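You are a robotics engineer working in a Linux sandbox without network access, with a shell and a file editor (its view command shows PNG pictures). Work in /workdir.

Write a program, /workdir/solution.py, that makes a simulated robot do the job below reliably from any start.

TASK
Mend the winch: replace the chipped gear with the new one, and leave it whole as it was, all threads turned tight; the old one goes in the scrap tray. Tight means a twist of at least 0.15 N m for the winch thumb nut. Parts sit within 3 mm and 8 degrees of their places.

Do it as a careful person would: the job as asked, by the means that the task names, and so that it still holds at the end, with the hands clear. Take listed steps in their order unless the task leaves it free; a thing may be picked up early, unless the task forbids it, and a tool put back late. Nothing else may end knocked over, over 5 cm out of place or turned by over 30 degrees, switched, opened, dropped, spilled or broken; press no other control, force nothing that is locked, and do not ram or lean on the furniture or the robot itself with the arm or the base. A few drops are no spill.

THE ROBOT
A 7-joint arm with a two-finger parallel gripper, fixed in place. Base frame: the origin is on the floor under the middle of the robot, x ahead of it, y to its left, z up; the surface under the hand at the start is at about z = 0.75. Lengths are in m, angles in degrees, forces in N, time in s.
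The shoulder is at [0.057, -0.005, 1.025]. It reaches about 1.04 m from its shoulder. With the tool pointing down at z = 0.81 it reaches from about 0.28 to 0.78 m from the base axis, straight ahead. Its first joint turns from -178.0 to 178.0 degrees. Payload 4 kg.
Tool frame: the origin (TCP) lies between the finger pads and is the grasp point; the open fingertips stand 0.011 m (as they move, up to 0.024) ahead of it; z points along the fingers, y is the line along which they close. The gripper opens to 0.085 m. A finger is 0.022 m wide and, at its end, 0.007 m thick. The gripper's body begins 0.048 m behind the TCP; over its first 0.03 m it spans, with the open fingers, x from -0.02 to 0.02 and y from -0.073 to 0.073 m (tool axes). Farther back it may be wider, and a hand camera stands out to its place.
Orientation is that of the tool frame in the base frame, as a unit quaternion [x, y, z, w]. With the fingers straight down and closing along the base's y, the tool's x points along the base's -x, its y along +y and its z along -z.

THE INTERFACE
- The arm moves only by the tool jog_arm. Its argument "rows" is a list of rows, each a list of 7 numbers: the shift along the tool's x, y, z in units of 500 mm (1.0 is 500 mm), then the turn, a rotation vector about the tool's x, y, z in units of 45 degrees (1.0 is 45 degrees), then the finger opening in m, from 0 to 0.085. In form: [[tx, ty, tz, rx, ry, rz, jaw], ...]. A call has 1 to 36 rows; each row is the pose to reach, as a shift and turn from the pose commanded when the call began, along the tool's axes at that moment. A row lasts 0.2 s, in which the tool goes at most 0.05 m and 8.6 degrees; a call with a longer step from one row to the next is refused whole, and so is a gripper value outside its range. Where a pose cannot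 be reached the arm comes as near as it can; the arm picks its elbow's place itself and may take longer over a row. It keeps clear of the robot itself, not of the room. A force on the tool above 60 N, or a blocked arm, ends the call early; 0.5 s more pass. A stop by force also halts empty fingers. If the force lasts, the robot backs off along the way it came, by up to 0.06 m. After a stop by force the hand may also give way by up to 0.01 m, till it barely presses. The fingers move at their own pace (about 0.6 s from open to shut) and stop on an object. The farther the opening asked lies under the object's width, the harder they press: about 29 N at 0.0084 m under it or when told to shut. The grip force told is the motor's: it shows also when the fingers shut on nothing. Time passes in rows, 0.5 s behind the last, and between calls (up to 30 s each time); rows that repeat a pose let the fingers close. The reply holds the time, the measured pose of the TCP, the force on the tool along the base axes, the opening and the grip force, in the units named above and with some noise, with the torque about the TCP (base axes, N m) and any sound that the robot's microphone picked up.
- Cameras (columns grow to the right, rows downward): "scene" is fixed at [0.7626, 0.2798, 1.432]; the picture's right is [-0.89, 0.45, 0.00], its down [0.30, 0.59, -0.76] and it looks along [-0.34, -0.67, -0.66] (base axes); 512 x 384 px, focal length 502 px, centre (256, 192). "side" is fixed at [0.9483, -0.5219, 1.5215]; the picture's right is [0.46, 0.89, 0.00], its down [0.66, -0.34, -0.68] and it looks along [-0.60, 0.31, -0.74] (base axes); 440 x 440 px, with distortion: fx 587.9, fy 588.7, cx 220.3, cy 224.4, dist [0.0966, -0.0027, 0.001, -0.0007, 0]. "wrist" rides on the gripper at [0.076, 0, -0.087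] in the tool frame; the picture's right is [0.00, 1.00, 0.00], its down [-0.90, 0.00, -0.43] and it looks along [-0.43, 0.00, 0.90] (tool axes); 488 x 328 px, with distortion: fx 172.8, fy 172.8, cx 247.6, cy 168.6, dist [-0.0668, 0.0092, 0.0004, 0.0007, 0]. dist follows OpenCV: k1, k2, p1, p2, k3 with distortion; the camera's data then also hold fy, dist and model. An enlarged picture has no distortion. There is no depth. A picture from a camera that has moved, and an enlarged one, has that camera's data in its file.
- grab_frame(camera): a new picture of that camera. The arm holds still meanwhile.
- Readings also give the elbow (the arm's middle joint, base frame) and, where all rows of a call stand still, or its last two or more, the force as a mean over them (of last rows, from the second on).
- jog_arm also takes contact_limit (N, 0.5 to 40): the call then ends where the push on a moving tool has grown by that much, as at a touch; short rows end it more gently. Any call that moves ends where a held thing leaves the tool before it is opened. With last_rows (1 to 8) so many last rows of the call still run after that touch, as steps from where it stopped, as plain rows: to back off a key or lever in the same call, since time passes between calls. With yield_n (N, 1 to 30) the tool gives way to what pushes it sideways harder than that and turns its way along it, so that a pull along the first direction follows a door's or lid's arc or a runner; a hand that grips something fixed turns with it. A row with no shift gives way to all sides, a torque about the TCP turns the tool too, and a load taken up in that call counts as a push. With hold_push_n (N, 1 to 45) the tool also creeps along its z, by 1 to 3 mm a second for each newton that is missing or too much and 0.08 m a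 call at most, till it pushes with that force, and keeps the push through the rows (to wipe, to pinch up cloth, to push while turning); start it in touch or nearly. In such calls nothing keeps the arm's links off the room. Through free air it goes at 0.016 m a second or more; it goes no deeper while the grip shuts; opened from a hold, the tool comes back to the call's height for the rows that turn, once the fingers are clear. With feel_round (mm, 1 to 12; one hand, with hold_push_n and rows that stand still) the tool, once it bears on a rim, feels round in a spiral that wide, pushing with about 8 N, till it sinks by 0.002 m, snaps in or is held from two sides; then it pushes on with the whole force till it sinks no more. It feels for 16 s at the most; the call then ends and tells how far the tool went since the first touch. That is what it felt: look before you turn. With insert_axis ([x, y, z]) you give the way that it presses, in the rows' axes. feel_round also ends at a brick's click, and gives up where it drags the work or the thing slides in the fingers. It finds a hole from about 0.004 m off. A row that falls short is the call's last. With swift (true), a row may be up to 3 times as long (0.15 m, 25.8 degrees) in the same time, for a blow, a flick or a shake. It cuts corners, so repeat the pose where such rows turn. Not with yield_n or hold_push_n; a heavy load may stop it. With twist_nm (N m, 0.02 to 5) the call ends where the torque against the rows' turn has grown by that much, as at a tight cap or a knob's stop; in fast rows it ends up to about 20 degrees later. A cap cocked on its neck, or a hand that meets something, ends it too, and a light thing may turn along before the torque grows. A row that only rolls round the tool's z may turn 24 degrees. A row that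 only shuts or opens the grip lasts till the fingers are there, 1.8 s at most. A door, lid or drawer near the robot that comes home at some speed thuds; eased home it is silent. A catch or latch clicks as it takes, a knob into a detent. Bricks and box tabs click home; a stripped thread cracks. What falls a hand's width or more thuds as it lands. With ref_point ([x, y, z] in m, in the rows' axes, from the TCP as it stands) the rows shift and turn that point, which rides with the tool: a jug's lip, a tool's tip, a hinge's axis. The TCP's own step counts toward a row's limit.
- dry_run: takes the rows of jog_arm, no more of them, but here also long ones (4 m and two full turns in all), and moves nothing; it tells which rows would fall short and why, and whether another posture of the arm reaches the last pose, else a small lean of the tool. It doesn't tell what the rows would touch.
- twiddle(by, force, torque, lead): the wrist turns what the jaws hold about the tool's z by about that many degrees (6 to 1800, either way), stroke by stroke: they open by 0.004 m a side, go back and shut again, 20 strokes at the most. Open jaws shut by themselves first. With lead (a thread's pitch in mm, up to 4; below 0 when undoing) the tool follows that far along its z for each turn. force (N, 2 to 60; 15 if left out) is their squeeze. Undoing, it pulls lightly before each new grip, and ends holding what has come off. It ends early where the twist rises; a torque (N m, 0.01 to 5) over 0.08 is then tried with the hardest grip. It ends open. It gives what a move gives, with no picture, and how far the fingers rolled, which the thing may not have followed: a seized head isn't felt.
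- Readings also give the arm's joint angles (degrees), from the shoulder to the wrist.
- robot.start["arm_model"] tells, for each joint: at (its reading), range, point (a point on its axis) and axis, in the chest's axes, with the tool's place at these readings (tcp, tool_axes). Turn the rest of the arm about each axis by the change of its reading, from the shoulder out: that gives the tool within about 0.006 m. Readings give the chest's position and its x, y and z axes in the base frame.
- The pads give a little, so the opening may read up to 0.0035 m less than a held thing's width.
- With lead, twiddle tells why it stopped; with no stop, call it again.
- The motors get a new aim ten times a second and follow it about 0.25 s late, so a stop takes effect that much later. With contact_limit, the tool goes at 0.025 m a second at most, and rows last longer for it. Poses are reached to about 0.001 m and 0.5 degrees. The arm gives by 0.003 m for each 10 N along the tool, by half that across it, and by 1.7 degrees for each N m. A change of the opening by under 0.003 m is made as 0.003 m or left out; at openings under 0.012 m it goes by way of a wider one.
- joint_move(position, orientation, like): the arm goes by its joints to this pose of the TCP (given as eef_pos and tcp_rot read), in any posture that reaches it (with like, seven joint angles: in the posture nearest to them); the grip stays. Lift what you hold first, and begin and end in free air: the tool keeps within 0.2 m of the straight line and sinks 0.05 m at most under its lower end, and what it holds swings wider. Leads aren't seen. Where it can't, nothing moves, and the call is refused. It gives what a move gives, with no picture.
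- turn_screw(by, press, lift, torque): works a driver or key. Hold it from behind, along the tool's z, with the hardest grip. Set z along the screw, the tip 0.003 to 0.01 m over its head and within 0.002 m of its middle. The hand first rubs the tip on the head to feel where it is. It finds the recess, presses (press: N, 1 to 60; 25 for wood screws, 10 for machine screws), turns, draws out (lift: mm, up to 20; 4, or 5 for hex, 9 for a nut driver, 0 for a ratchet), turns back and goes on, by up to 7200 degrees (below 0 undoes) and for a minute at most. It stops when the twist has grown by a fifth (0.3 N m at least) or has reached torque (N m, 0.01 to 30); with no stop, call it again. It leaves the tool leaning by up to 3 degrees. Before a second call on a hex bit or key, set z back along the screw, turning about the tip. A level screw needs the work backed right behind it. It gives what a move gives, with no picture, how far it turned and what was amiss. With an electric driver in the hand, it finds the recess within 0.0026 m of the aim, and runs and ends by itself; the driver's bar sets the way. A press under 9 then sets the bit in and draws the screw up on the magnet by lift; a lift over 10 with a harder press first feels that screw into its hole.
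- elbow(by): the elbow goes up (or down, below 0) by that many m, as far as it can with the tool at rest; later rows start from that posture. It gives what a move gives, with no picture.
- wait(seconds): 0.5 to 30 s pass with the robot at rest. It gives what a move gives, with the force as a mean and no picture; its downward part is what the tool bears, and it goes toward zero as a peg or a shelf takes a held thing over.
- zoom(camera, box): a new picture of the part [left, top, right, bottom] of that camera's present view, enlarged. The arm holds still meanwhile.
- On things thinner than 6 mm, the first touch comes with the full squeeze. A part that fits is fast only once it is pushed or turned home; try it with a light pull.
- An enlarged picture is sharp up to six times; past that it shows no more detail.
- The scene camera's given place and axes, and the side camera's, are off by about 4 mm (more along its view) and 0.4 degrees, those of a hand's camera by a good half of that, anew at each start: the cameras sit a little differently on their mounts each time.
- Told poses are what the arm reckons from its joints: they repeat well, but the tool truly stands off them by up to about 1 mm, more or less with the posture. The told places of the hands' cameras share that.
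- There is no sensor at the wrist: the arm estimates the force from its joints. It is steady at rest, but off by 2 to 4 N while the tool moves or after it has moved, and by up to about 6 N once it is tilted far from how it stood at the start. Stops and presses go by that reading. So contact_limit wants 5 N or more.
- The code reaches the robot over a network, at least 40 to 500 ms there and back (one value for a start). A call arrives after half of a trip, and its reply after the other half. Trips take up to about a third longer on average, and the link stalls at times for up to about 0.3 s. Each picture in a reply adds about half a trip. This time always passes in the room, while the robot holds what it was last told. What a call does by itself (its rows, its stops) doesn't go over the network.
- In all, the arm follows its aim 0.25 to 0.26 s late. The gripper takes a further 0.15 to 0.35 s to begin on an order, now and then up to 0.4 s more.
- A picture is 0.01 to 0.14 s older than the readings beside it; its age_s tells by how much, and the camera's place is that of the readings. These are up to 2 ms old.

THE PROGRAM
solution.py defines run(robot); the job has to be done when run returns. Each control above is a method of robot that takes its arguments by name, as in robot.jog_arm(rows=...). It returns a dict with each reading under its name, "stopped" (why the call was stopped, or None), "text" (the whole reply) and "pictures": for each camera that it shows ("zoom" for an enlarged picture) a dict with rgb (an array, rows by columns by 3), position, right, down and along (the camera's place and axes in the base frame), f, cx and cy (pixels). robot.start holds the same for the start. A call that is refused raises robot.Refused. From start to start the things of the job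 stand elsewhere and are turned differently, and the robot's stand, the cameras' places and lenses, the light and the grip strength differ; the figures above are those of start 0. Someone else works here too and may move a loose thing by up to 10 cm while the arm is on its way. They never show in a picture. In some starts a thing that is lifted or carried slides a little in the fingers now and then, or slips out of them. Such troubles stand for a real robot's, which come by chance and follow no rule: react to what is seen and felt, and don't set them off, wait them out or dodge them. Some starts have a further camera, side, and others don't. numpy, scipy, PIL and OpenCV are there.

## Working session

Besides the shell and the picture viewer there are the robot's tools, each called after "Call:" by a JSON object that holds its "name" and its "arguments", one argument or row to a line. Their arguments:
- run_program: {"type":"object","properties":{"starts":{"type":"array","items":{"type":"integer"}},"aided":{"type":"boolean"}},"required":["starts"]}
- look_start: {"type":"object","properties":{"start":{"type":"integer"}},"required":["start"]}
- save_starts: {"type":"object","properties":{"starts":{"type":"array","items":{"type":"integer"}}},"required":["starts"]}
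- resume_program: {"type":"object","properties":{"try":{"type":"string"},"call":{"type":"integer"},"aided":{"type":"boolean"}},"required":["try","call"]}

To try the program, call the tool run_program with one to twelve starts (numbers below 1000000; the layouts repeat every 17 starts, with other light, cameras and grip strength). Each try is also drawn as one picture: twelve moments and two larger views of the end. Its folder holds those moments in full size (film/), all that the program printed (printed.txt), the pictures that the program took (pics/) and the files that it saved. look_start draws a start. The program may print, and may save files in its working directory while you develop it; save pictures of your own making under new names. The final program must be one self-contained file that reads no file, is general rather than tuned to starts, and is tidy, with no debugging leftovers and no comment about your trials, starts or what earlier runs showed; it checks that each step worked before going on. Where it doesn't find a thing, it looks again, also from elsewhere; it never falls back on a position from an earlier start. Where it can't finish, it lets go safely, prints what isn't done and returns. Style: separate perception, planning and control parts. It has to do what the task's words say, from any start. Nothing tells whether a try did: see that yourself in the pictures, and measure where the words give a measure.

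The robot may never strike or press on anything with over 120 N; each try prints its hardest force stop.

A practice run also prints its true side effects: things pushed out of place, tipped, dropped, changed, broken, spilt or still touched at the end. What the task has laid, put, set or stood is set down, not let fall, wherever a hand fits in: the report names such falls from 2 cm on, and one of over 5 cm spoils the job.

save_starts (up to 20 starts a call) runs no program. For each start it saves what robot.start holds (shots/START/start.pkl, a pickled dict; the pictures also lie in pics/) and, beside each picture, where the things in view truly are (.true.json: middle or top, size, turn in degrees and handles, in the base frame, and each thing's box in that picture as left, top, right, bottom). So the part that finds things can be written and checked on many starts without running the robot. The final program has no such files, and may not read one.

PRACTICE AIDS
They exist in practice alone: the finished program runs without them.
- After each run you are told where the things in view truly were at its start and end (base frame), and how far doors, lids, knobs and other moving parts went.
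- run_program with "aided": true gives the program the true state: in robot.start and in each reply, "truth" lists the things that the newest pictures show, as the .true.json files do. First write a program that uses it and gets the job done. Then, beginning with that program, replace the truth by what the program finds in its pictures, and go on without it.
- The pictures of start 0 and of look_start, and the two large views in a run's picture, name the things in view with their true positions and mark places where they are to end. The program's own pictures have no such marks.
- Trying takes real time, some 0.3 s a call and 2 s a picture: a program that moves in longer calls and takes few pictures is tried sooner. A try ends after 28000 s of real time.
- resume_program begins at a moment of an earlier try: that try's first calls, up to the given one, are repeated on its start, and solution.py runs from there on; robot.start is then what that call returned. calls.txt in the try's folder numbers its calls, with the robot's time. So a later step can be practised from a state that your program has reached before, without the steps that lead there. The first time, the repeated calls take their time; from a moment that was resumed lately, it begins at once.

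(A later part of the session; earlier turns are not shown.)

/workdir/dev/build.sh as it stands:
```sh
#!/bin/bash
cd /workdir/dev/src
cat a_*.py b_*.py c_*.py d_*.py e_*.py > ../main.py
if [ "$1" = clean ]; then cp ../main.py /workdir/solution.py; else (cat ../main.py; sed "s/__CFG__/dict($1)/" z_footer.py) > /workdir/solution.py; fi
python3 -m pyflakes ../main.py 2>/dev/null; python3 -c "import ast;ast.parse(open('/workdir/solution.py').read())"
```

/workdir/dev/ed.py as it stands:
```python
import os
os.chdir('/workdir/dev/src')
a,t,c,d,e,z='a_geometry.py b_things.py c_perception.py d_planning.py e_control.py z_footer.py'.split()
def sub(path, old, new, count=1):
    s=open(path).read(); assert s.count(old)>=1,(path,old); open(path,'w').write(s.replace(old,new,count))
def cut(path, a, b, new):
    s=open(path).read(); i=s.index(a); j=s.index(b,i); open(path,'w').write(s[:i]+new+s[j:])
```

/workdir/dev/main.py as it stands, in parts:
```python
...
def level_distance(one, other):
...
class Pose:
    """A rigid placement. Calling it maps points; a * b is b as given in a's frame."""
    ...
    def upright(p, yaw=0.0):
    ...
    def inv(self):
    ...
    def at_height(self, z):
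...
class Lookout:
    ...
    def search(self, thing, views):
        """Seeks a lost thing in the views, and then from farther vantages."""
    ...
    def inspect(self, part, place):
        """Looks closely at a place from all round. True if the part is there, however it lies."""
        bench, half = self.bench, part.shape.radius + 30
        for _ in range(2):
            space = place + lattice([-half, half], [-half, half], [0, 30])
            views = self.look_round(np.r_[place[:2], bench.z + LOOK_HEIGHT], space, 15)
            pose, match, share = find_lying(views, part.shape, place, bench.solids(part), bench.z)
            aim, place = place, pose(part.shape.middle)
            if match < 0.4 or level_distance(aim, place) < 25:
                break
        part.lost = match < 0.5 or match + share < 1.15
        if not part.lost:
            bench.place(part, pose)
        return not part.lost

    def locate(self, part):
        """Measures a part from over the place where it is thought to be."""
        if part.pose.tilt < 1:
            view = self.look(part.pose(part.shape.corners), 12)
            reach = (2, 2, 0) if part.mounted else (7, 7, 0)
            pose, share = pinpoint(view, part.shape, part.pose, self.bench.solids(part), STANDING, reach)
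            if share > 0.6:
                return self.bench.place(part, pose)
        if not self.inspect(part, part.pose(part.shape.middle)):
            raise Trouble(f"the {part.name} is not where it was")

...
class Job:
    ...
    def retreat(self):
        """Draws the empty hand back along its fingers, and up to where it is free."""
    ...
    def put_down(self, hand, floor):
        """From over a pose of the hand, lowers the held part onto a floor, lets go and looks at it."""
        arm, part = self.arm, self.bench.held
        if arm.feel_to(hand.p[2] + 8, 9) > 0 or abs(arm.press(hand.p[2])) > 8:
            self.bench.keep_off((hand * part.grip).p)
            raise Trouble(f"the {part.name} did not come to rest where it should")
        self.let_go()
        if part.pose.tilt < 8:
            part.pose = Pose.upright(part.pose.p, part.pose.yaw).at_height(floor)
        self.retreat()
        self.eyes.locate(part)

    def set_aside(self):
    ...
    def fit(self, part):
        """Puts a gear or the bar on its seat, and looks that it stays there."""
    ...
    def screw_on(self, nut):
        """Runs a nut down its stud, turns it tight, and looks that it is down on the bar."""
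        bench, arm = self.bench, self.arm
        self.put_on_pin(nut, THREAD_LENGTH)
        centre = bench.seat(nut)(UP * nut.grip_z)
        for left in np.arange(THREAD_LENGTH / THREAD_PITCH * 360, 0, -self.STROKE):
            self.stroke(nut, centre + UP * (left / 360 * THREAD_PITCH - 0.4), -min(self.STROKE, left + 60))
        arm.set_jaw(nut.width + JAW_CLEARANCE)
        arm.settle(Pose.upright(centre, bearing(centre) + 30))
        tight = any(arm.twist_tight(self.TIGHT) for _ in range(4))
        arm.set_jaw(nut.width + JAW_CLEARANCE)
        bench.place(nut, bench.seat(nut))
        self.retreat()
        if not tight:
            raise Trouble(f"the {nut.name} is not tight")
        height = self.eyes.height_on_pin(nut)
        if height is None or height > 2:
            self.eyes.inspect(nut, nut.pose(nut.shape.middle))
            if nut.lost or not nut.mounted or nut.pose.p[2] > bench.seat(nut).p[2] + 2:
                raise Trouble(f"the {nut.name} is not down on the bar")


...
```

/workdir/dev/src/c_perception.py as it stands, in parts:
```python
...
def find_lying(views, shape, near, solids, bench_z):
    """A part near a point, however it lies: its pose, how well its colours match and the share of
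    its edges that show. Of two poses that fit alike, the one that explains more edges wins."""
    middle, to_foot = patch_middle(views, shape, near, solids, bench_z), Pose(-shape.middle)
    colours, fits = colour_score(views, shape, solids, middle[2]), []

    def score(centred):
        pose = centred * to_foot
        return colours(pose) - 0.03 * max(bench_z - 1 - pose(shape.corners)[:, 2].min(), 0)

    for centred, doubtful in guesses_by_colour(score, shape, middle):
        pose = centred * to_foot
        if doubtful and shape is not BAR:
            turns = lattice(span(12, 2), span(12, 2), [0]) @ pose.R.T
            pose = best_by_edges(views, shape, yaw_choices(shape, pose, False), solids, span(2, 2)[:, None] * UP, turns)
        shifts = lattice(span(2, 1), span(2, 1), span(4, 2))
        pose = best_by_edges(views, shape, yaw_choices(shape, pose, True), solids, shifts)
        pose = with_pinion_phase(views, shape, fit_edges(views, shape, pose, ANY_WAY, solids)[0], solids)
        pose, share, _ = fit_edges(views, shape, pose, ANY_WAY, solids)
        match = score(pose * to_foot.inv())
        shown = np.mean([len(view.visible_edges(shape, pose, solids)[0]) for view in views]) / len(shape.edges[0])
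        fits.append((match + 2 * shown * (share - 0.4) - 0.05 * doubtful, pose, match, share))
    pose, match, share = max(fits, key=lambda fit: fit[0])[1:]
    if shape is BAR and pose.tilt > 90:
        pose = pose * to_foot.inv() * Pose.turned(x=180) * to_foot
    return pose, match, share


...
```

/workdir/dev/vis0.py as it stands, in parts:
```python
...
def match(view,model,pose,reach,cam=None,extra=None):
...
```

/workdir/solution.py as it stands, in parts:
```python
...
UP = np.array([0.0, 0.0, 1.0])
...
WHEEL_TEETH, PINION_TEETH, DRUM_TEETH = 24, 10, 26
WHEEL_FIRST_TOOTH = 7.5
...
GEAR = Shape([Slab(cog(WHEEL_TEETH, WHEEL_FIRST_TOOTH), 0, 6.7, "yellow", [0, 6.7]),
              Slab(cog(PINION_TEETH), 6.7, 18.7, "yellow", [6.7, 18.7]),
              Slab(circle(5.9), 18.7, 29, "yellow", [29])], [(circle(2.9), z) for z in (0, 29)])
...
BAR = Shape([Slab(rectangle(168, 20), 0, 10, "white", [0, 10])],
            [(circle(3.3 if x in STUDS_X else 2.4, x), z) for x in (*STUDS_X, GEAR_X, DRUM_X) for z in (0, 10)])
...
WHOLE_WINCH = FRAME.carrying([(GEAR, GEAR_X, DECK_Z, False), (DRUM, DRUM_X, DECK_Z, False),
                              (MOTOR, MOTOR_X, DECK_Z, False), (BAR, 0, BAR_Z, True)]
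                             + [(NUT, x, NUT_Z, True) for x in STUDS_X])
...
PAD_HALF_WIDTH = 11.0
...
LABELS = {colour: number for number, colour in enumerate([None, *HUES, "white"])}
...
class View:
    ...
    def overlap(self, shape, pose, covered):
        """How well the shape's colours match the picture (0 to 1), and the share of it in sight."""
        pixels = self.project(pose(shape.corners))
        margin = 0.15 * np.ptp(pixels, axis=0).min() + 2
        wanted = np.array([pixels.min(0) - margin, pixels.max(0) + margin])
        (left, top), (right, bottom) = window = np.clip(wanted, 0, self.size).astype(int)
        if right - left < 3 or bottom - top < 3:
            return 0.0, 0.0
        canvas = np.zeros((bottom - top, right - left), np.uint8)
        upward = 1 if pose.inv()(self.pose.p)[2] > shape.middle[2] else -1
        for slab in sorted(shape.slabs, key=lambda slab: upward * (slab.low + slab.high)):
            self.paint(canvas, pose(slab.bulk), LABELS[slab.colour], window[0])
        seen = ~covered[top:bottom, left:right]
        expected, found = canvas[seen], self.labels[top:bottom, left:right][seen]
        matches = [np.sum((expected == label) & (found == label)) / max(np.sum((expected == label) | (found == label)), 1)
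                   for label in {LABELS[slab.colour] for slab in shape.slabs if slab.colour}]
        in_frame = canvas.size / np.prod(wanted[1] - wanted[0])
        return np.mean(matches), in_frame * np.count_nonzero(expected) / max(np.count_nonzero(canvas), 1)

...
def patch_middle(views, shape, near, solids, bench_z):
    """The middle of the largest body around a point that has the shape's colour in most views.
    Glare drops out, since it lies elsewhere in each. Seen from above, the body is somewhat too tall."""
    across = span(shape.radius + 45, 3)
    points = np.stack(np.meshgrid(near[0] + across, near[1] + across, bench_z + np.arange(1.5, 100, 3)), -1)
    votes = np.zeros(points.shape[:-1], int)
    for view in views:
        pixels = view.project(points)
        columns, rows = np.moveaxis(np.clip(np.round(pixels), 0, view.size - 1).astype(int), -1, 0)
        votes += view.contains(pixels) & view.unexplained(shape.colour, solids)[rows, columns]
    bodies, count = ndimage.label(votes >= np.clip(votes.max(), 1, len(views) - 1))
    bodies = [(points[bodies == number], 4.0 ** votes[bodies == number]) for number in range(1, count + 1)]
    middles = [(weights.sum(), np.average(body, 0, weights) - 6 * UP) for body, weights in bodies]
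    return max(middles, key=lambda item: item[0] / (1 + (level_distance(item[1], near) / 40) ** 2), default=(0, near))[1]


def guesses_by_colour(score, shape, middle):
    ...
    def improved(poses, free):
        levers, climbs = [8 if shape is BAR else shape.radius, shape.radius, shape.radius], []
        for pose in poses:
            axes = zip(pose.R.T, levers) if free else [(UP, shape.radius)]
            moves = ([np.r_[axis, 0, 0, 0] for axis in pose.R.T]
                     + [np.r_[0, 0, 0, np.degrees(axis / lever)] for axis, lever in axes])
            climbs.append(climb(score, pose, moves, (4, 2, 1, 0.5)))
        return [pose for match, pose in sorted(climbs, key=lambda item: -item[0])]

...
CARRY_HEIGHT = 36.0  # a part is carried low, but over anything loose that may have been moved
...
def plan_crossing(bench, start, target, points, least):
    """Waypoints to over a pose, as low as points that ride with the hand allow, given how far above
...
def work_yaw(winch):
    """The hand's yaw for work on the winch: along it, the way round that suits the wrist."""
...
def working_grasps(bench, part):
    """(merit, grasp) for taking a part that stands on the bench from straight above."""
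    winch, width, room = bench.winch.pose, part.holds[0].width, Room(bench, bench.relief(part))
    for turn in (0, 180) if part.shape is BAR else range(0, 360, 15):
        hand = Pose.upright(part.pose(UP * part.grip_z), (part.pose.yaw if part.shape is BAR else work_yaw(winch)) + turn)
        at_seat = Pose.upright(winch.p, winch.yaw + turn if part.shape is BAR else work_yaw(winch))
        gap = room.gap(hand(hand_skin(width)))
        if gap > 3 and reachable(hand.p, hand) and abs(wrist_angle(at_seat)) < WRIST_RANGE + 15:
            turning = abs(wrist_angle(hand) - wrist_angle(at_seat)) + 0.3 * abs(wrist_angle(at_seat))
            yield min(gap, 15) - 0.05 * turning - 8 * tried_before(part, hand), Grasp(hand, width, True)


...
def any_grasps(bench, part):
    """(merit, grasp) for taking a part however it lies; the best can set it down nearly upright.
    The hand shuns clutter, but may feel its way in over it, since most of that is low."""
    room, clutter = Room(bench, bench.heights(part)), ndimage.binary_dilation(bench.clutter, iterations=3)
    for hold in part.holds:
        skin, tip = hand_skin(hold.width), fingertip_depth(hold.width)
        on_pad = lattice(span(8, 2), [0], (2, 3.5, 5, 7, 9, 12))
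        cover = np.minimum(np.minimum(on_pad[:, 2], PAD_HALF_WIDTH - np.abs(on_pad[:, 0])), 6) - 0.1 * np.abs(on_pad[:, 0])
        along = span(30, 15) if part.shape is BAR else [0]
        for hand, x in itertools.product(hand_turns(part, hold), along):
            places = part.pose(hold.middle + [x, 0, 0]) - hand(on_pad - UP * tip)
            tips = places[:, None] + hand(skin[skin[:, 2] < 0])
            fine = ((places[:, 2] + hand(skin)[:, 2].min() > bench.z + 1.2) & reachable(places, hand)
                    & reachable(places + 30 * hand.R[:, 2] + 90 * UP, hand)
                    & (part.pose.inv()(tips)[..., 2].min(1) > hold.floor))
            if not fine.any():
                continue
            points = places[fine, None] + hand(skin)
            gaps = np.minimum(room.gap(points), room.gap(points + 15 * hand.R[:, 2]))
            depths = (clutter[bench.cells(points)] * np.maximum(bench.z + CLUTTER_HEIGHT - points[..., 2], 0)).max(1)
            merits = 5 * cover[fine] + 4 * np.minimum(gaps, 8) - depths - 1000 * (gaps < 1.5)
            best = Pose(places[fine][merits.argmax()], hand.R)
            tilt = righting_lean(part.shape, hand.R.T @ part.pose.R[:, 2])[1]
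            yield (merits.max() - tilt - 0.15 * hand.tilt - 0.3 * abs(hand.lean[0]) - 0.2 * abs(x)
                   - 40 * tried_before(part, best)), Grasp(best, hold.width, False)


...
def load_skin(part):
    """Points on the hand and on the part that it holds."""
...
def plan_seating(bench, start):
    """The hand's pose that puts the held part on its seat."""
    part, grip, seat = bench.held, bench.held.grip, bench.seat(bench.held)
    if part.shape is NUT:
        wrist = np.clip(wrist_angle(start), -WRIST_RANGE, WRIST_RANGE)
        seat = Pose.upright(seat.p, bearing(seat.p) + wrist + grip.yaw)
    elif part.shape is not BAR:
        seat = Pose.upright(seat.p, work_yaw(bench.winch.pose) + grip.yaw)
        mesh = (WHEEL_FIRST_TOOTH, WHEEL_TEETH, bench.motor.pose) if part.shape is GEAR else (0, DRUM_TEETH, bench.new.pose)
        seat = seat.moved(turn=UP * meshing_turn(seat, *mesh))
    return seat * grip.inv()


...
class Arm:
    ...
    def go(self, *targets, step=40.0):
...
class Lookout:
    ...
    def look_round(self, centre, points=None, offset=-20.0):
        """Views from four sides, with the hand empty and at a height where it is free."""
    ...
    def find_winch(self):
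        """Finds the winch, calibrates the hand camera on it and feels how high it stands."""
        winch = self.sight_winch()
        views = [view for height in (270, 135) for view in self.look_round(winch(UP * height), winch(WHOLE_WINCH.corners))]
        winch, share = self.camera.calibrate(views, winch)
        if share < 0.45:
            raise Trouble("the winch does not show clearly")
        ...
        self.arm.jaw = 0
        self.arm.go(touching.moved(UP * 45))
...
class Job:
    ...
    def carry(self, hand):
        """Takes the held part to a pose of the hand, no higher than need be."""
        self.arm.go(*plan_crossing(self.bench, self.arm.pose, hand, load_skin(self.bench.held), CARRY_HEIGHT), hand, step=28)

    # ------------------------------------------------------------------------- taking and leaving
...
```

```bash
cd /workdir && cat /tmp/x1.txt /tmp/x2.txt; python3 - <<'E'
import re
n=0
for l in open('/tmp/r1.txt').readlines()+open('/tmp/r2.txt').readlines():
    m=re.match(r'(\S+) (\d+) \d+ (\w+) <\[(.*?)\] yaw (\S+) tilt (\S+)> (\S+) (\S+) was (\S+) (\S+) TRUE (.*) \S+s$',l.strip())
    if not m: print('??',l[:150]); continue
    a,b,c,d=map(float,m.groups()[6:10]); n+=1
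    ok=a>=0.5 and a+b>=1.15; was=c>=0.5 and c+d>=1.15
    tt=re.search(r', (\d+)\)',m.group(11)); tt=float(tt.group(1)) if tt else None
    t=float(m.group(6))
    if m.group(3)=='BAR' and tt and tt>90: tt=180-tt
    bad=ok and tt is not None and abs(t-tt)>3
    if ok!=was or bad or (ok and a+b<c+d-0.1): print('BAD ' if bad else '    ',re.sub(' +',' ',l.strip())[:170])
print(n)
E
```

```text
030_start26 23
024_start19 27
024_start20 5
031_start27 11
024_start21 5
024_start22 8
031_start28 4
031_start30 6
BAD  030_start26 19 684 NUT <[ 53.7 -444.8 746.3] yaw 16.6 tilt 0.5> 0.66 0.75 was 0.71 0.63 TRUE (array([ 54., -445., 757.]), 180) 2.8s
     031_start29 2 161 BAR <[ 327.6 -428.8 776.1] yaw 92.8 tilt 18.2> 0.87 0.95 was 0.25 0.32 TRUE (array([ 327., -428., 781.]), 18) 11.6s
     031_start29 4 177 BAR <[ 327.5 -428.9 775.8] yaw 92.9 tilt 18.1> 0.87 0.99 was 0.26 0.29 TRUE (array([ 327., -428., 781.]), 18) 10.9s
     031_start29 6 201 BAR <[ 327.5 -428.9 776. ] yaw 93.0 tilt 18.1> 0.88 0.97 was 0.26 0.29 TRUE (array([ 327., -428., 781.]), 18) 10.0s
     031_start29 8 217 BAR <[ 327.5 -428.9 776.1] yaw 92.9 tilt 18.2> 0.88 0.99 was 0.25 0.28 TRUE (array([ 327., -428., 781.]), 18) 9.2s
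     031_start29 10 233 BAR <[ 327.4 -428.9 775.7] yaw 92.9 tilt 18.1> 0.87 0.99 was 0.26 0.25 TRUE (array([ 327., -428., 781.]), 18) 9.7s
BAD  031_start29 11 249 BAR <[ 324.2 -438.8 772.8] yaw -91.5 tilt 12.0> 0.73 0.44 was 0.85 0.86 TRUE (array([ 327., -428., 781.]), 18) 9.0s
     031_start29 12 257 BAR <[ 327.4 -429.1 776.1] yaw 92.9 tilt 18.1> 0.88 0.99 was 0.23 0.28 TRUE (array([ 327., -428., 781.]), 18) 9.9s
     031_start29 13 265 BAR <[ 327.1 -429.1 776.1] yaw 92.8 tilt 18.2> 0.88 0.97 was 0.25 0.33 TRUE (array([ 327., -428., 781.]), 18) 9.4s
BAD  024_start21 4 303 BAR <[ 26.7 -437.1 749.4] yaw 82.9 tilt 4.9> 0.87 0.91 was 0.87 0.91 TRUE (array([ 26., -437., 755.]), 0) 10.7s
BAD  023_start18 1 151 BAR <[ 161.3 -566.7 749.8] yaw -90.3 tilt 3.5> 0.68 0.86 was 0.69 0.68 TRUE (array([ 162., -566., 755.]), 0) 9.9s
BAD  023_start18 14 414 GEAR <[ 92.9 -647.2 761.3] yaw 71.7 tilt 0.9> 0.78 0.42 was 0.56 0.70 TRUE (array([ 89., -646., 778.]), 24) 8.5s
     022_start15 5 304 BAR <[ 172. -830.3 755.4] yaw -102.2 tilt 4.7> 0.66 0.95 was 0.34 0.27 TRUE (array([ 174., -830., 761.]), 176) 9.7s
163
```

```bash
cd /workdir && python3 dev/t11.py -v 030_start26:19,12 023_start18:14,10 031_start29:11 | sed 's/  */ /g' | cut -c1-170
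```

```text
 <[ 53.7 -445. 763.8] yaw -113.7 tilt 179.3> 0.62 0.71
 <[ 53.7 -444.8 746.3] yaw 16.6 tilt 0.5> 0.75 0.71
 <[ 55.2 -446.1 747.8] yaw -116.2 tilt 8.1> 0.60 0.67
 <[ 53.6 -445. 763.8] yaw -121.1 tilt 179.3> 0.62 0.71
 <[ 53.7 -444.8 746.3] yaw 77.0 tilt 0.6> 0.75 0.71
030_start26 19 684 NUT <[ 53.7 -444.8 746.3] yaw 16.6 tilt 0.5> 0.66 0.75 was 0.71 0.63 TRUE (array([ 54., -445., 757.]), 180) 2.9s
 <[ 41.6 -652.4 762.1] yaw -111.0 tilt 90.4> 0.59 0.77
 <[ 28.4 -648. 751.8] yaw 74.5 tilt 27.2> 0.29 0.56
 <[ 32.7 -649.2 753. ] yaw -67.7 tilt 2.0> 0.32 0.55
 <[ 25.3 -646. 761.8] yaw -164.0 tilt 89.4> 0.64 0.77
 <[ 41.6 -652.4 761.9] yaw -47.7 tilt 89.9> 0.58 0.77
030_start26 12 479 NUT <[ 25.3 -646. 761.8] yaw -164.0 tilt 89.4> 0.77 0.64 was 0.76 0.65 TRUE (array([ 32., -649., 763.]), 90) 2.9s
 <[ 92.9 -647.2 761.3] yaw 71.7 tilt 0.9> 0.42 0.78
 <[ 90. -646.4 776. ] yaw 12.1 tilt 132.4> 0.41 0.73
 <[ 91.1 -646.9 774. ] yaw -144.4 tilt 175.6> 0.39 0.75
 <[ 94.6 -646.9 765.3] yaw 92.0 tilt 9.1> 0.41 0.81
 <[ 90.6 -646.8 772.3] yaw 110.9 tilt 151.0> 0.55 0.80
023_start18 14 414 GEAR <[ 92.9 -647.2 761.3] yaw 71.7 tilt 0.9> 0.78 0.42 was 0.56 0.70 TRUE (array([ 89., -646., 778.]), 24) 7.8s
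 <[ 92.6 -647.2 761.3] yaw 71.7 tilt 0.8> 0.40 0.78
 <[ 89.5 -646.2 775.2] yaw -4.9 tilt 131.7> 0.39 0.73
 <[ 91.2 -647. 773.7] yaw 131.1 tilt 178.1> 0.37 0.75
 <[ 94. -647.4 764.6] yaw 162.1 tilt 23.6> 0.80 0.82
 <[ 91.3 -647.1 770.8] yaw 21.3 tilt 156.1> 0.73 0.79
023_start18 10 342 GEAR <[ 94. -647.4 764.6] yaw 162.1 tilt 23.6> 0.82 0.80 was 0.75 0.45 TRUE (array([ 89., -646., 778.]), 24) 7.9s
 <[ 324.2 -438.8 772.8] yaw -91.5 tilt 11.9> 0.44 0.73
 <[ 326.2 -438.5 782.5] yaw -69.8 tilt 168.0> 0.44 0.70
 <[ 321.4 -436.2 769. ] yaw -93.0 tilt 92.1> 0.23 0.61
 <[ 321.5 -430.8 775. ] yaw 83.3 tilt 44.0> 0.26 0.73
 <[ 327.6 -430.4 781.9] yaw 110.4 tilt 137.6> 0.25 0.71
031_start29 11 249 BAR <[ 324.2 -438.8 772.8] yaw -91.5 tilt 12.0> 0.73 0.44 was 0.85 0.86 TRUE (array([ 327., -428., 781.]), 18) 8.4s
```

```bash
cd /workdir && python3 - <<'E'
exec(open('/workdir/dev/ed.py').read())
sub(c,"return colours(pose) - 0.03 * max(bench_z - 1 - pose(shape.corners)[:, 2].min(), 0)",
 "return colours(pose) - 0.03 * depth(pose, 1)")
sub(c,'''    def score(centred):
''','''    def depth(pose, allowed):
        return max(bench_z - allowed - pose(shape.corners)[:, 2].min(), 0)

    def score(centred):
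''')
sub(c,"match = score(pose * to_foot.inv())","match = colours(pose) - 0.1 * depth(pose, 1.5)")
sub(e,'''        bench, half = self.bench, part.shape.radius + 30
''','''        bench, half, fits = self.bench, part.shape.radius + 30, []
''')
sub(e,'''            aim, place = place, pose(part.shape.middle)
            if match < 0.4 or level_distance(aim, place) < 25:
                break
''','''            fits.append((pose, match, share))
            aim, place = place, pose(part.shape.middle)
            if match < 0.4 or level_distance(aim, place) < 25:
                break
        pose, match, share = max(fits, key=lambda fit: fit[1] + fit[2])
''')
sub(e,'''    def locate(self, part):
        """Measures a part from over the place where it is thought to be."""
        if part.pose.tilt < 1:
''','''    def locate(self, part, surely_upright=True):
        """Measures a part from over the place where it is thought to be."""
        if surely_upright and part.pose.tilt < 1:
''')
sub(e,'''            part.pose = Pose.upright(part.pose.p, part.pose.yaw).at_height(floor)
        self.retreat()
        self.eyes.locate(part)
''','''            part.pose = Pose.upright(part.pose.p, part.pose.yaw).at_height(floor)
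        self.retreat()
        self.eyes.locate(part, surely_upright=part.grip.tilt < 8 and hand.tilt < 8)
''')
sub(e,"if height is None or height > 2:","if height is None or abs(height) > 2:")
E
dev/build.sh clean; export OMP_NUM_THREADS=1
python3 dev/t11.py 030_start26 031_start27 > /tmp/r1.txt 2>&1 &
python3 dev/t11.py 024_start20 024_start21 024_start22 031_start28 031_start30 023_start16 023_start18:1,2,15,18  > /tmp/r2.txt 2>&1 &
wait; cat > dev/cmp.py <<'E'
import re
n=0
for l in open('/tmp/r1.txt').readlines()+open('/tmp/r2.txt').readlines():
    m=re.match(r'(\S+) (\d+) \d+ (\w+) <\[(.*?)\] yaw (\S+) tilt (\S+)> (\S+) (\S+) was (\S+) (\S+) TRUE (.*) \S+s$',l.strip())
    if not m: print('??',l[:150]); continue
    a,b,c,d=map(float,m.groups()[6:10]); n+=1
    ok=a>=0.5 and a+b>=1.15; was=c>=0.5 and c+d>=1.15
    tt=re.search(r', (\d+)\)',m.group(11)); tt=float(tt.group(1)) if tt else None
    t=float(m.group(6))
    if m.group(3)=='BAR' and tt and tt>90: tt=180-tt
    bad=ok and tt is not None and abs(t-tt)>3
    if ok!=was or bad or (ok and a+b<c+d-0.1): print('BAD ' if bad else '    ',re.sub(' +',' ',l.strip())[:170])
print(n)
E
python3 dev/cmp.py; grep NUT /tmp/r1.txt /tmp/r2.txt | sed 's/  */ /g' | cut -c13-150
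```

```text
BAD  024_start21 4 303 BAR <[ 26.7 -437.1 749.4] yaw 82.9 tilt 4.9> 0.87 0.91 was 0.87 0.91 TRUE (array([ 26., -437., 755.]), 0) 9.8s
BAD  023_start18 1 151 BAR <[ 161.3 -566.7 749.8] yaw -90.3 tilt 3.5> 0.68 0.86 was 0.69 0.68 TRUE (array([ 162., -566., 755.]), 0) 12.9s
74
030_start26 6 310 NUT <[ 53.8 -576.3 749.2] yaw 70.2 tilt 0.8> 0.94 0.91 was 0.94 0.91 TRUE (array([ 54., -576., 757.]), 0) 2.9s
030_start26 7 336 NUT <[ 41.5 -575.9 762.3] yaw -110.3 tilt 89.6> 0.83 0.73 was 0.83 0.74 TRUE (array([ 35., -573., 763.]), 90) 2.9s
030_start26 8 392 NUT <[ 304.2 -422.7 762.6] yaw -46.3 tilt 90.0> 0.86 0.62 was 0.86 0.60 TRUE (array([ 299., -428., 763.]), 90) 2.7s
030_start26 9 415 NUT <[ 20.1 -641.9 763.7] yaw -170.5 tilt 179.6> 0.70 0.69 was 0.71 0.69 TRUE (array([ 20., -642., 757.]), 180) 2.7s
030_start26 10 435 NUT <[ 11.4 -624.6 763.9] yaw -179.5 tilt 179.5> 0.70 0.63 was 0.71 0.64 TRUE (array([ 12., -624., 757.]), 180) 2.8s
030_start26 11 457 NUT <[ 266.2 -492.2 763.7] yaw 79.9 tilt 179.2> 0.72 0.64 was 0.72 0.65 TRUE (array([ 266., -492., 757.]), 180) 2.9s
030_start26 12 479 NUT <[ 25.3 -646. 761.8] yaw -164.0 tilt 89.4> 0.77 0.64 was 0.76 0.65 TRUE (array([ 32., -649., 763.]), 90) 2.9s
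030_start26 13 502 NUT <[ 21.2 -645.4 749.3] yaw 36.5 tilt 1.0> 0.93 0.88 was 0.94 0.88 TRUE (array([ 21., -645., 757.]), 0) 2.7s
030_start26 18 664 NUT <[ 53.6 -436.5 762.9] yaw -63.4 tilt 89.3> 0.86 0.70 was 0.86 0.70 TRUE (array([ 47., -439., 763.]), 90) 3.0s
030_start26 19 684 NUT <[ 53.7 -445. 763.8] yaw -113.7 tilt 179.3> 0.71 0.62 was 0.71 0.63 TRUE (array([ 54., -445., 757.]), 180) 3.0s
030_start26 20 707 NUT <[ 207.9 -499.8 762.5] yaw 88.8 tilt 89.3> 0.84 0.64 was 0.84 0.65 TRUE (array([ 215., -500., 763.]), 90) 3.2s
031_start27 1 104 NUT <[ 273.1 -503.6 749.3] yaw 64.9 tilt 0.4> 0.91 0.81 was 0.91 0.80 TRUE (array([ 273., -504., 757.]), 0) 3.0s
031_start27 8 462 NUT <[ 349.7 -438. 764.4] yaw -171.1 tilt 179.3> 0.65 0.58 was 0.65 0.59 TRUE (array([ 349., -438., 757.]), 180) 3.5s
031_start27 9 485 NUT <[ 24.3 -513.9 762.8] yaw -82.0 tilt 89.5> 0.78 0.74 was 0.77 0.75 TRUE (array([ 17., -516., 763.]), 90) 3.7s
031_start27 10 574 NUT <[ 212.3 -411.7 749.4] yaw -120.8 tilt 1.0> 0.91 0.73 was 0.91 0.73 TRUE (array([ 212., -413., 757.]), 0) 3.4s
024_start20 1 93 NUT <[ 268.4 -467.8 750.5] yaw 126.3 tilt 0.5> 0.85 0.77 was 0.85 0.77 TRUE (array([ 269., -468., 757.]), 0) 2.8s
024_start21 1 131 NUT <[ 130. -482.1 749.7] yaw -62.4 tilt 1.4> 0.92 0.93 was 0.92 0.94 TRUE (array([ 130., -482., 757.]), 0) 2.7s
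024_start22 1 94 NUT <[ 352.5 -523.8 750.2] yaw 55.6 tilt 0.7> 0.91 0.90 was 0.91 0.90 TRUE (array([ 352., -524., 757.]), 0) 2.6s
024_start22 2 147 NUT <[ 252.5 -515.4 750.3] yaw 28.6 tilt 1.5> 0.89 0.80 was 0.89 0.79 TRUE (array([ 252., -516., 757.]), 0) 2.8s
024_start22 4 186 NUT <[ 365.2 -515.4 750.1] yaw 103.9 tilt 1.0> 0.90 0.86 was 0.90 0.86 TRUE (array([ 365., -516., 757.]), 0) 3.0s
024_start22 7 477 NUT <[ 209.1 -489.1 750.1] yaw 75.1 tilt 0.8> 0.90 0.93 was 0.90 0.93 TRUE (array([ 209., -490., 757.]), 0) 3.0s
031_start28 1 95 NUT <[ 301.8 -475.1 750.2] yaw 50.0 tilt 0.9> 0.88 0.91 was 0.88 0.90 TRUE (array([ 301., -475., 757.]), 0) 3.0s
031_start30 1 93 NUT <[ 246.2 -566.2 750.4] yaw 4.5 tilt 0.8> 0.87 0.75 was 0.87 0.76 TRUE (array([ 244., -566., 757.]), 0) 3.2s
031_start30 2 144 NUT <[ 65.3 -609. 750. ] yaw -80.6 tilt 1.1> 0.87 0.85 was 0.87 0.85 TRUE (array([ 63., -609., 757.]), 0) 3.1s
```

```bash
cd /workdir && dev/build.sh clean && python3 - <<'E'
import ast,re,collections
src=open('solution.py').read(); tree=ast.parse(src)
names=set()
for n in ast.walk(tree):
    if isinstance(n,(ast.FunctionDef,ast.ClassDef)): names.add(n.name)
    if isinstance(n,ast.Name) and isinstance(n.ctx,ast.Store): names.add(n.id)
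    if isinstance(n,ast.Attribute) and isinstance(n.ctx,ast.Store): names.add(n.attr)
    if isinstance(n,ast.arg): names.add(n.arg)
print('once:',[n for n in names if len(re.findall(r'\b'+re.escape(n)+r'\b',src))==1])
for f in ast.walk(tree):
    if isinstance(f,ast.FunctionDef):
        loads={n.id for n in ast.walk(f) if isinstance(n,ast.Name) and isinstance(n.ctx,ast.Load)}
        st={n.id for n in ast.walk(f) if isinstance(n,ast.Name) and isinstance(n.ctx,ast.Store)}|{a.arg for a in f.args.args}
        u=st-loads-{'_','self'}
        if u: print(f.name,u)
print('long:',[(i+1,len(l)) for i,l in enumerate(src.splitlines()) if len(l)>120])
print([l for l in src.splitlines() if re.search(r'open\(|truth|pickle|start \d|TODO|debug|trial',l)])
print([l.strip() for l in src.splitlines() if 'print(' in l])
print([l.strip()[:110] for l in src.splitlines() if '#' in l and '====' not in l and '----' not in l])
E
```

```text
once: ['__call__', '__mul__']
guesses_by_colour {'match'}
improved {'match'}
long: [(446, 122), (651, 121), (979, 122), (1013, 123), (1089, 124), (1292, 123), (1479, 125)]
[]
['print(f"Trouble while taking the hand clear: {trouble}")', 'print("Not done: " + "; ".join(step[0] for step in steps) if steps else "The winch is mended.")', 'print(f"Done: {name}")', 'print(f"Trouble while trying to {name}: {trouble}")']
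["# The winch's frame lies on the bench under the middle of the bar, x toward the motor.", 'BENCH_Z = 750.0  # roughly; the true height is felt', 'self.grip = self.width = None  # while it is held: its pose in the hand, and the width gripped', '# Colour: (hue, how far off the hue may be, least saturation)', '# How far a fit may stray from its guess, as (x, y, z, turns about x, y, z).', 'FREE_HEIGHT = 116.0  # the empty hand travels this far over the bench', 'LOOK_HEIGHT = 145.0  # of the TCP, for a close look at the bench', 'CARRY_HEIGHT = 36.0  # a part is carried low, but over anything loose that may have been moved', 'CLUTTER_HEIGHT = 110.0  # taken for everything on the bench that is not known', 'REACH = (280.0, 722.0)  # from the shoulder to the wrist', 'LEANS = np.vstack([lattice([0], np.arange(-66, 43, 6), [0]), lattice([-46, 46], [0], [0])])  # that the bench ', "FLIP = np.array([1.0, -1.0, -1.0])  # between the hand's axes and the tool's", 'ROWS = 22  # in one call; they turn the hand by less than half a turn', 'TIGHT = 0.2  # N m, a third more than is asked for']
```

```bash
cd /workdir && for n in 446 651 979 1013 1089 1292 1479; do sed -n ${n}p solution.py; done; python3 - <<'E'
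exec(open('/workdir/dev/ed.py').read())
sub(c,'''        matches = [np.sum((expected == label) & (found == label)) / max(np.sum((expected == label) | (found == label)), 1)
                   for label in {LABELS[slab.colour] for slab in shape.slabs if slab.colour}]
''','''        pairs = [(expected == LABELS[colour], found == LABELS[colour])
                 for colour in {slab.colour for slab in shape.slabs if slab.colour}]
        matches = [np.sum(one & other) / max(np.sum(one | other), 1) for one, other in pairs]
''')
sub(c,'''    return max(middles, key=lambda item: item[0] / (1 + (level_distance(item[1], near) / 40) ** 2), default=(0, near))[1]
''','''    merits = [size / (1 + (level_distance(middle, near) / 40) ** 2) for size, middle in middles]
    return middles[np.argmax(merits)][1] if middles else near
''')
sub(c,"return [pose for match, pose in sorted(climbs","return [pose for _, pose in sorted(climbs")
sub(d,'''        at_seat = Pose.upright(winch.p, winch.yaw + turn if part.shape is BAR else work_yaw(winch))
''','''        at_seat = Pose.upright(winch.p, winch.yaw + turn if part.shape is BAR else work_yaw(winch))
''')
sub(d,'''        hand = Pose.upright(part.pose(UP * part.grip_z), (part.pose.yaw if part.shape is BAR else work_yaw(winch)) + turn)
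''','''        yaw = turn + (part.pose.yaw if part.shape is BAR else work_yaw(winch))
        hand = Pose.upright(part.pose(UP * part.grip_z), yaw)
''')
sub(d,'''        cover = np.minimum(np.minimum(on_pad[:, 2], PAD_HALF_WIDTH - np.abs(on_pad[:, 0])), 6) - 0.1 * np.abs(on_pad[:, 0])
''','''        aside = np.abs(on_pad[:, 0])
        cover = np.minimum(np.minimum(on_pad[:, 2], PAD_HALF_WIDTH - aside), 6) - 0.1 * aside
''')
sub(d,'''        mesh = (WHEEL_FIRST_TOOTH, WHEEL_TEETH, bench.motor.pose) if part.shape is GEAR else (0, DRUM_TEETH, bench.new.pose)
''','''        mesh = ((WHEEL_FIRST_TOOTH, WHEEL_TEETH, bench.motor.pose) if part.shape is GEAR
                else (0, DRUM_TEETH, bench.new.pose))
''')
sub(e,'''        views = [view for height in (270, 135) for view in self.look_round(winch(UP * height), winch(WHOLE_WINCH.corners))]
''','''        corners = winch(WHOLE_WINCH.corners)
        views = [view for height in (270, 135) for view in self.look_round(winch(UP * height), corners)]
''')
sub(e,'''        self.arm.go(*plan_crossing(self.bench, self.arm.pose, hand, load_skin(self.bench.held), CARRY_HEIGHT), hand, step=28)
''','''        way = plan_crossing(self.bench, self.arm.pose, hand, load_skin(self.bench.held), CARRY_HEIGHT)
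        self.arm.go(*way, hand, step=28)
''')
E
dev/build.sh clean; awk 'length>120' solution.py; md5sum solution.py
```

```text
        matches = [np.sum((expected == label) & (found == label)) / max(np.sum((expected == label) | (found == label)), 1)
    return max(middles, key=lambda item: item[0] / (1 + (level_distance(item[1], near) / 40) ** 2), default=(0, near))[1]
        hand = Pose.upright(part.pose(UP * part.grip_z), (part.pose.yaw if part.shape is BAR else work_yaw(winch)) + turn)
        cover = np.minimum(np.minimum(on_pad[:, 2], PAD_HALF_WIDTH - np.abs(on_pad[:, 0])), 6) - 0.1 * np.abs(on_pad[:, 0])
        mesh = (WHEEL_FIRST_TOOTH, WHEEL_TEETH, bench.motor.pose) if part.shape is GEAR else (0, DRUM_TEETH, bench.new.pose)
        views = [view for height in (270, 135) for view in self.look_round(winch(UP * height), winch(WHOLE_WINCH.corners))]
        self.arm.go(*plan_crossing(self.bench, self.arm.pose, hand, load_skin(self.bench.held), CARRY_HEIGHT), hand, step=28)
730eda70c378da2c4f5730d1a48c471c  solution.py
```

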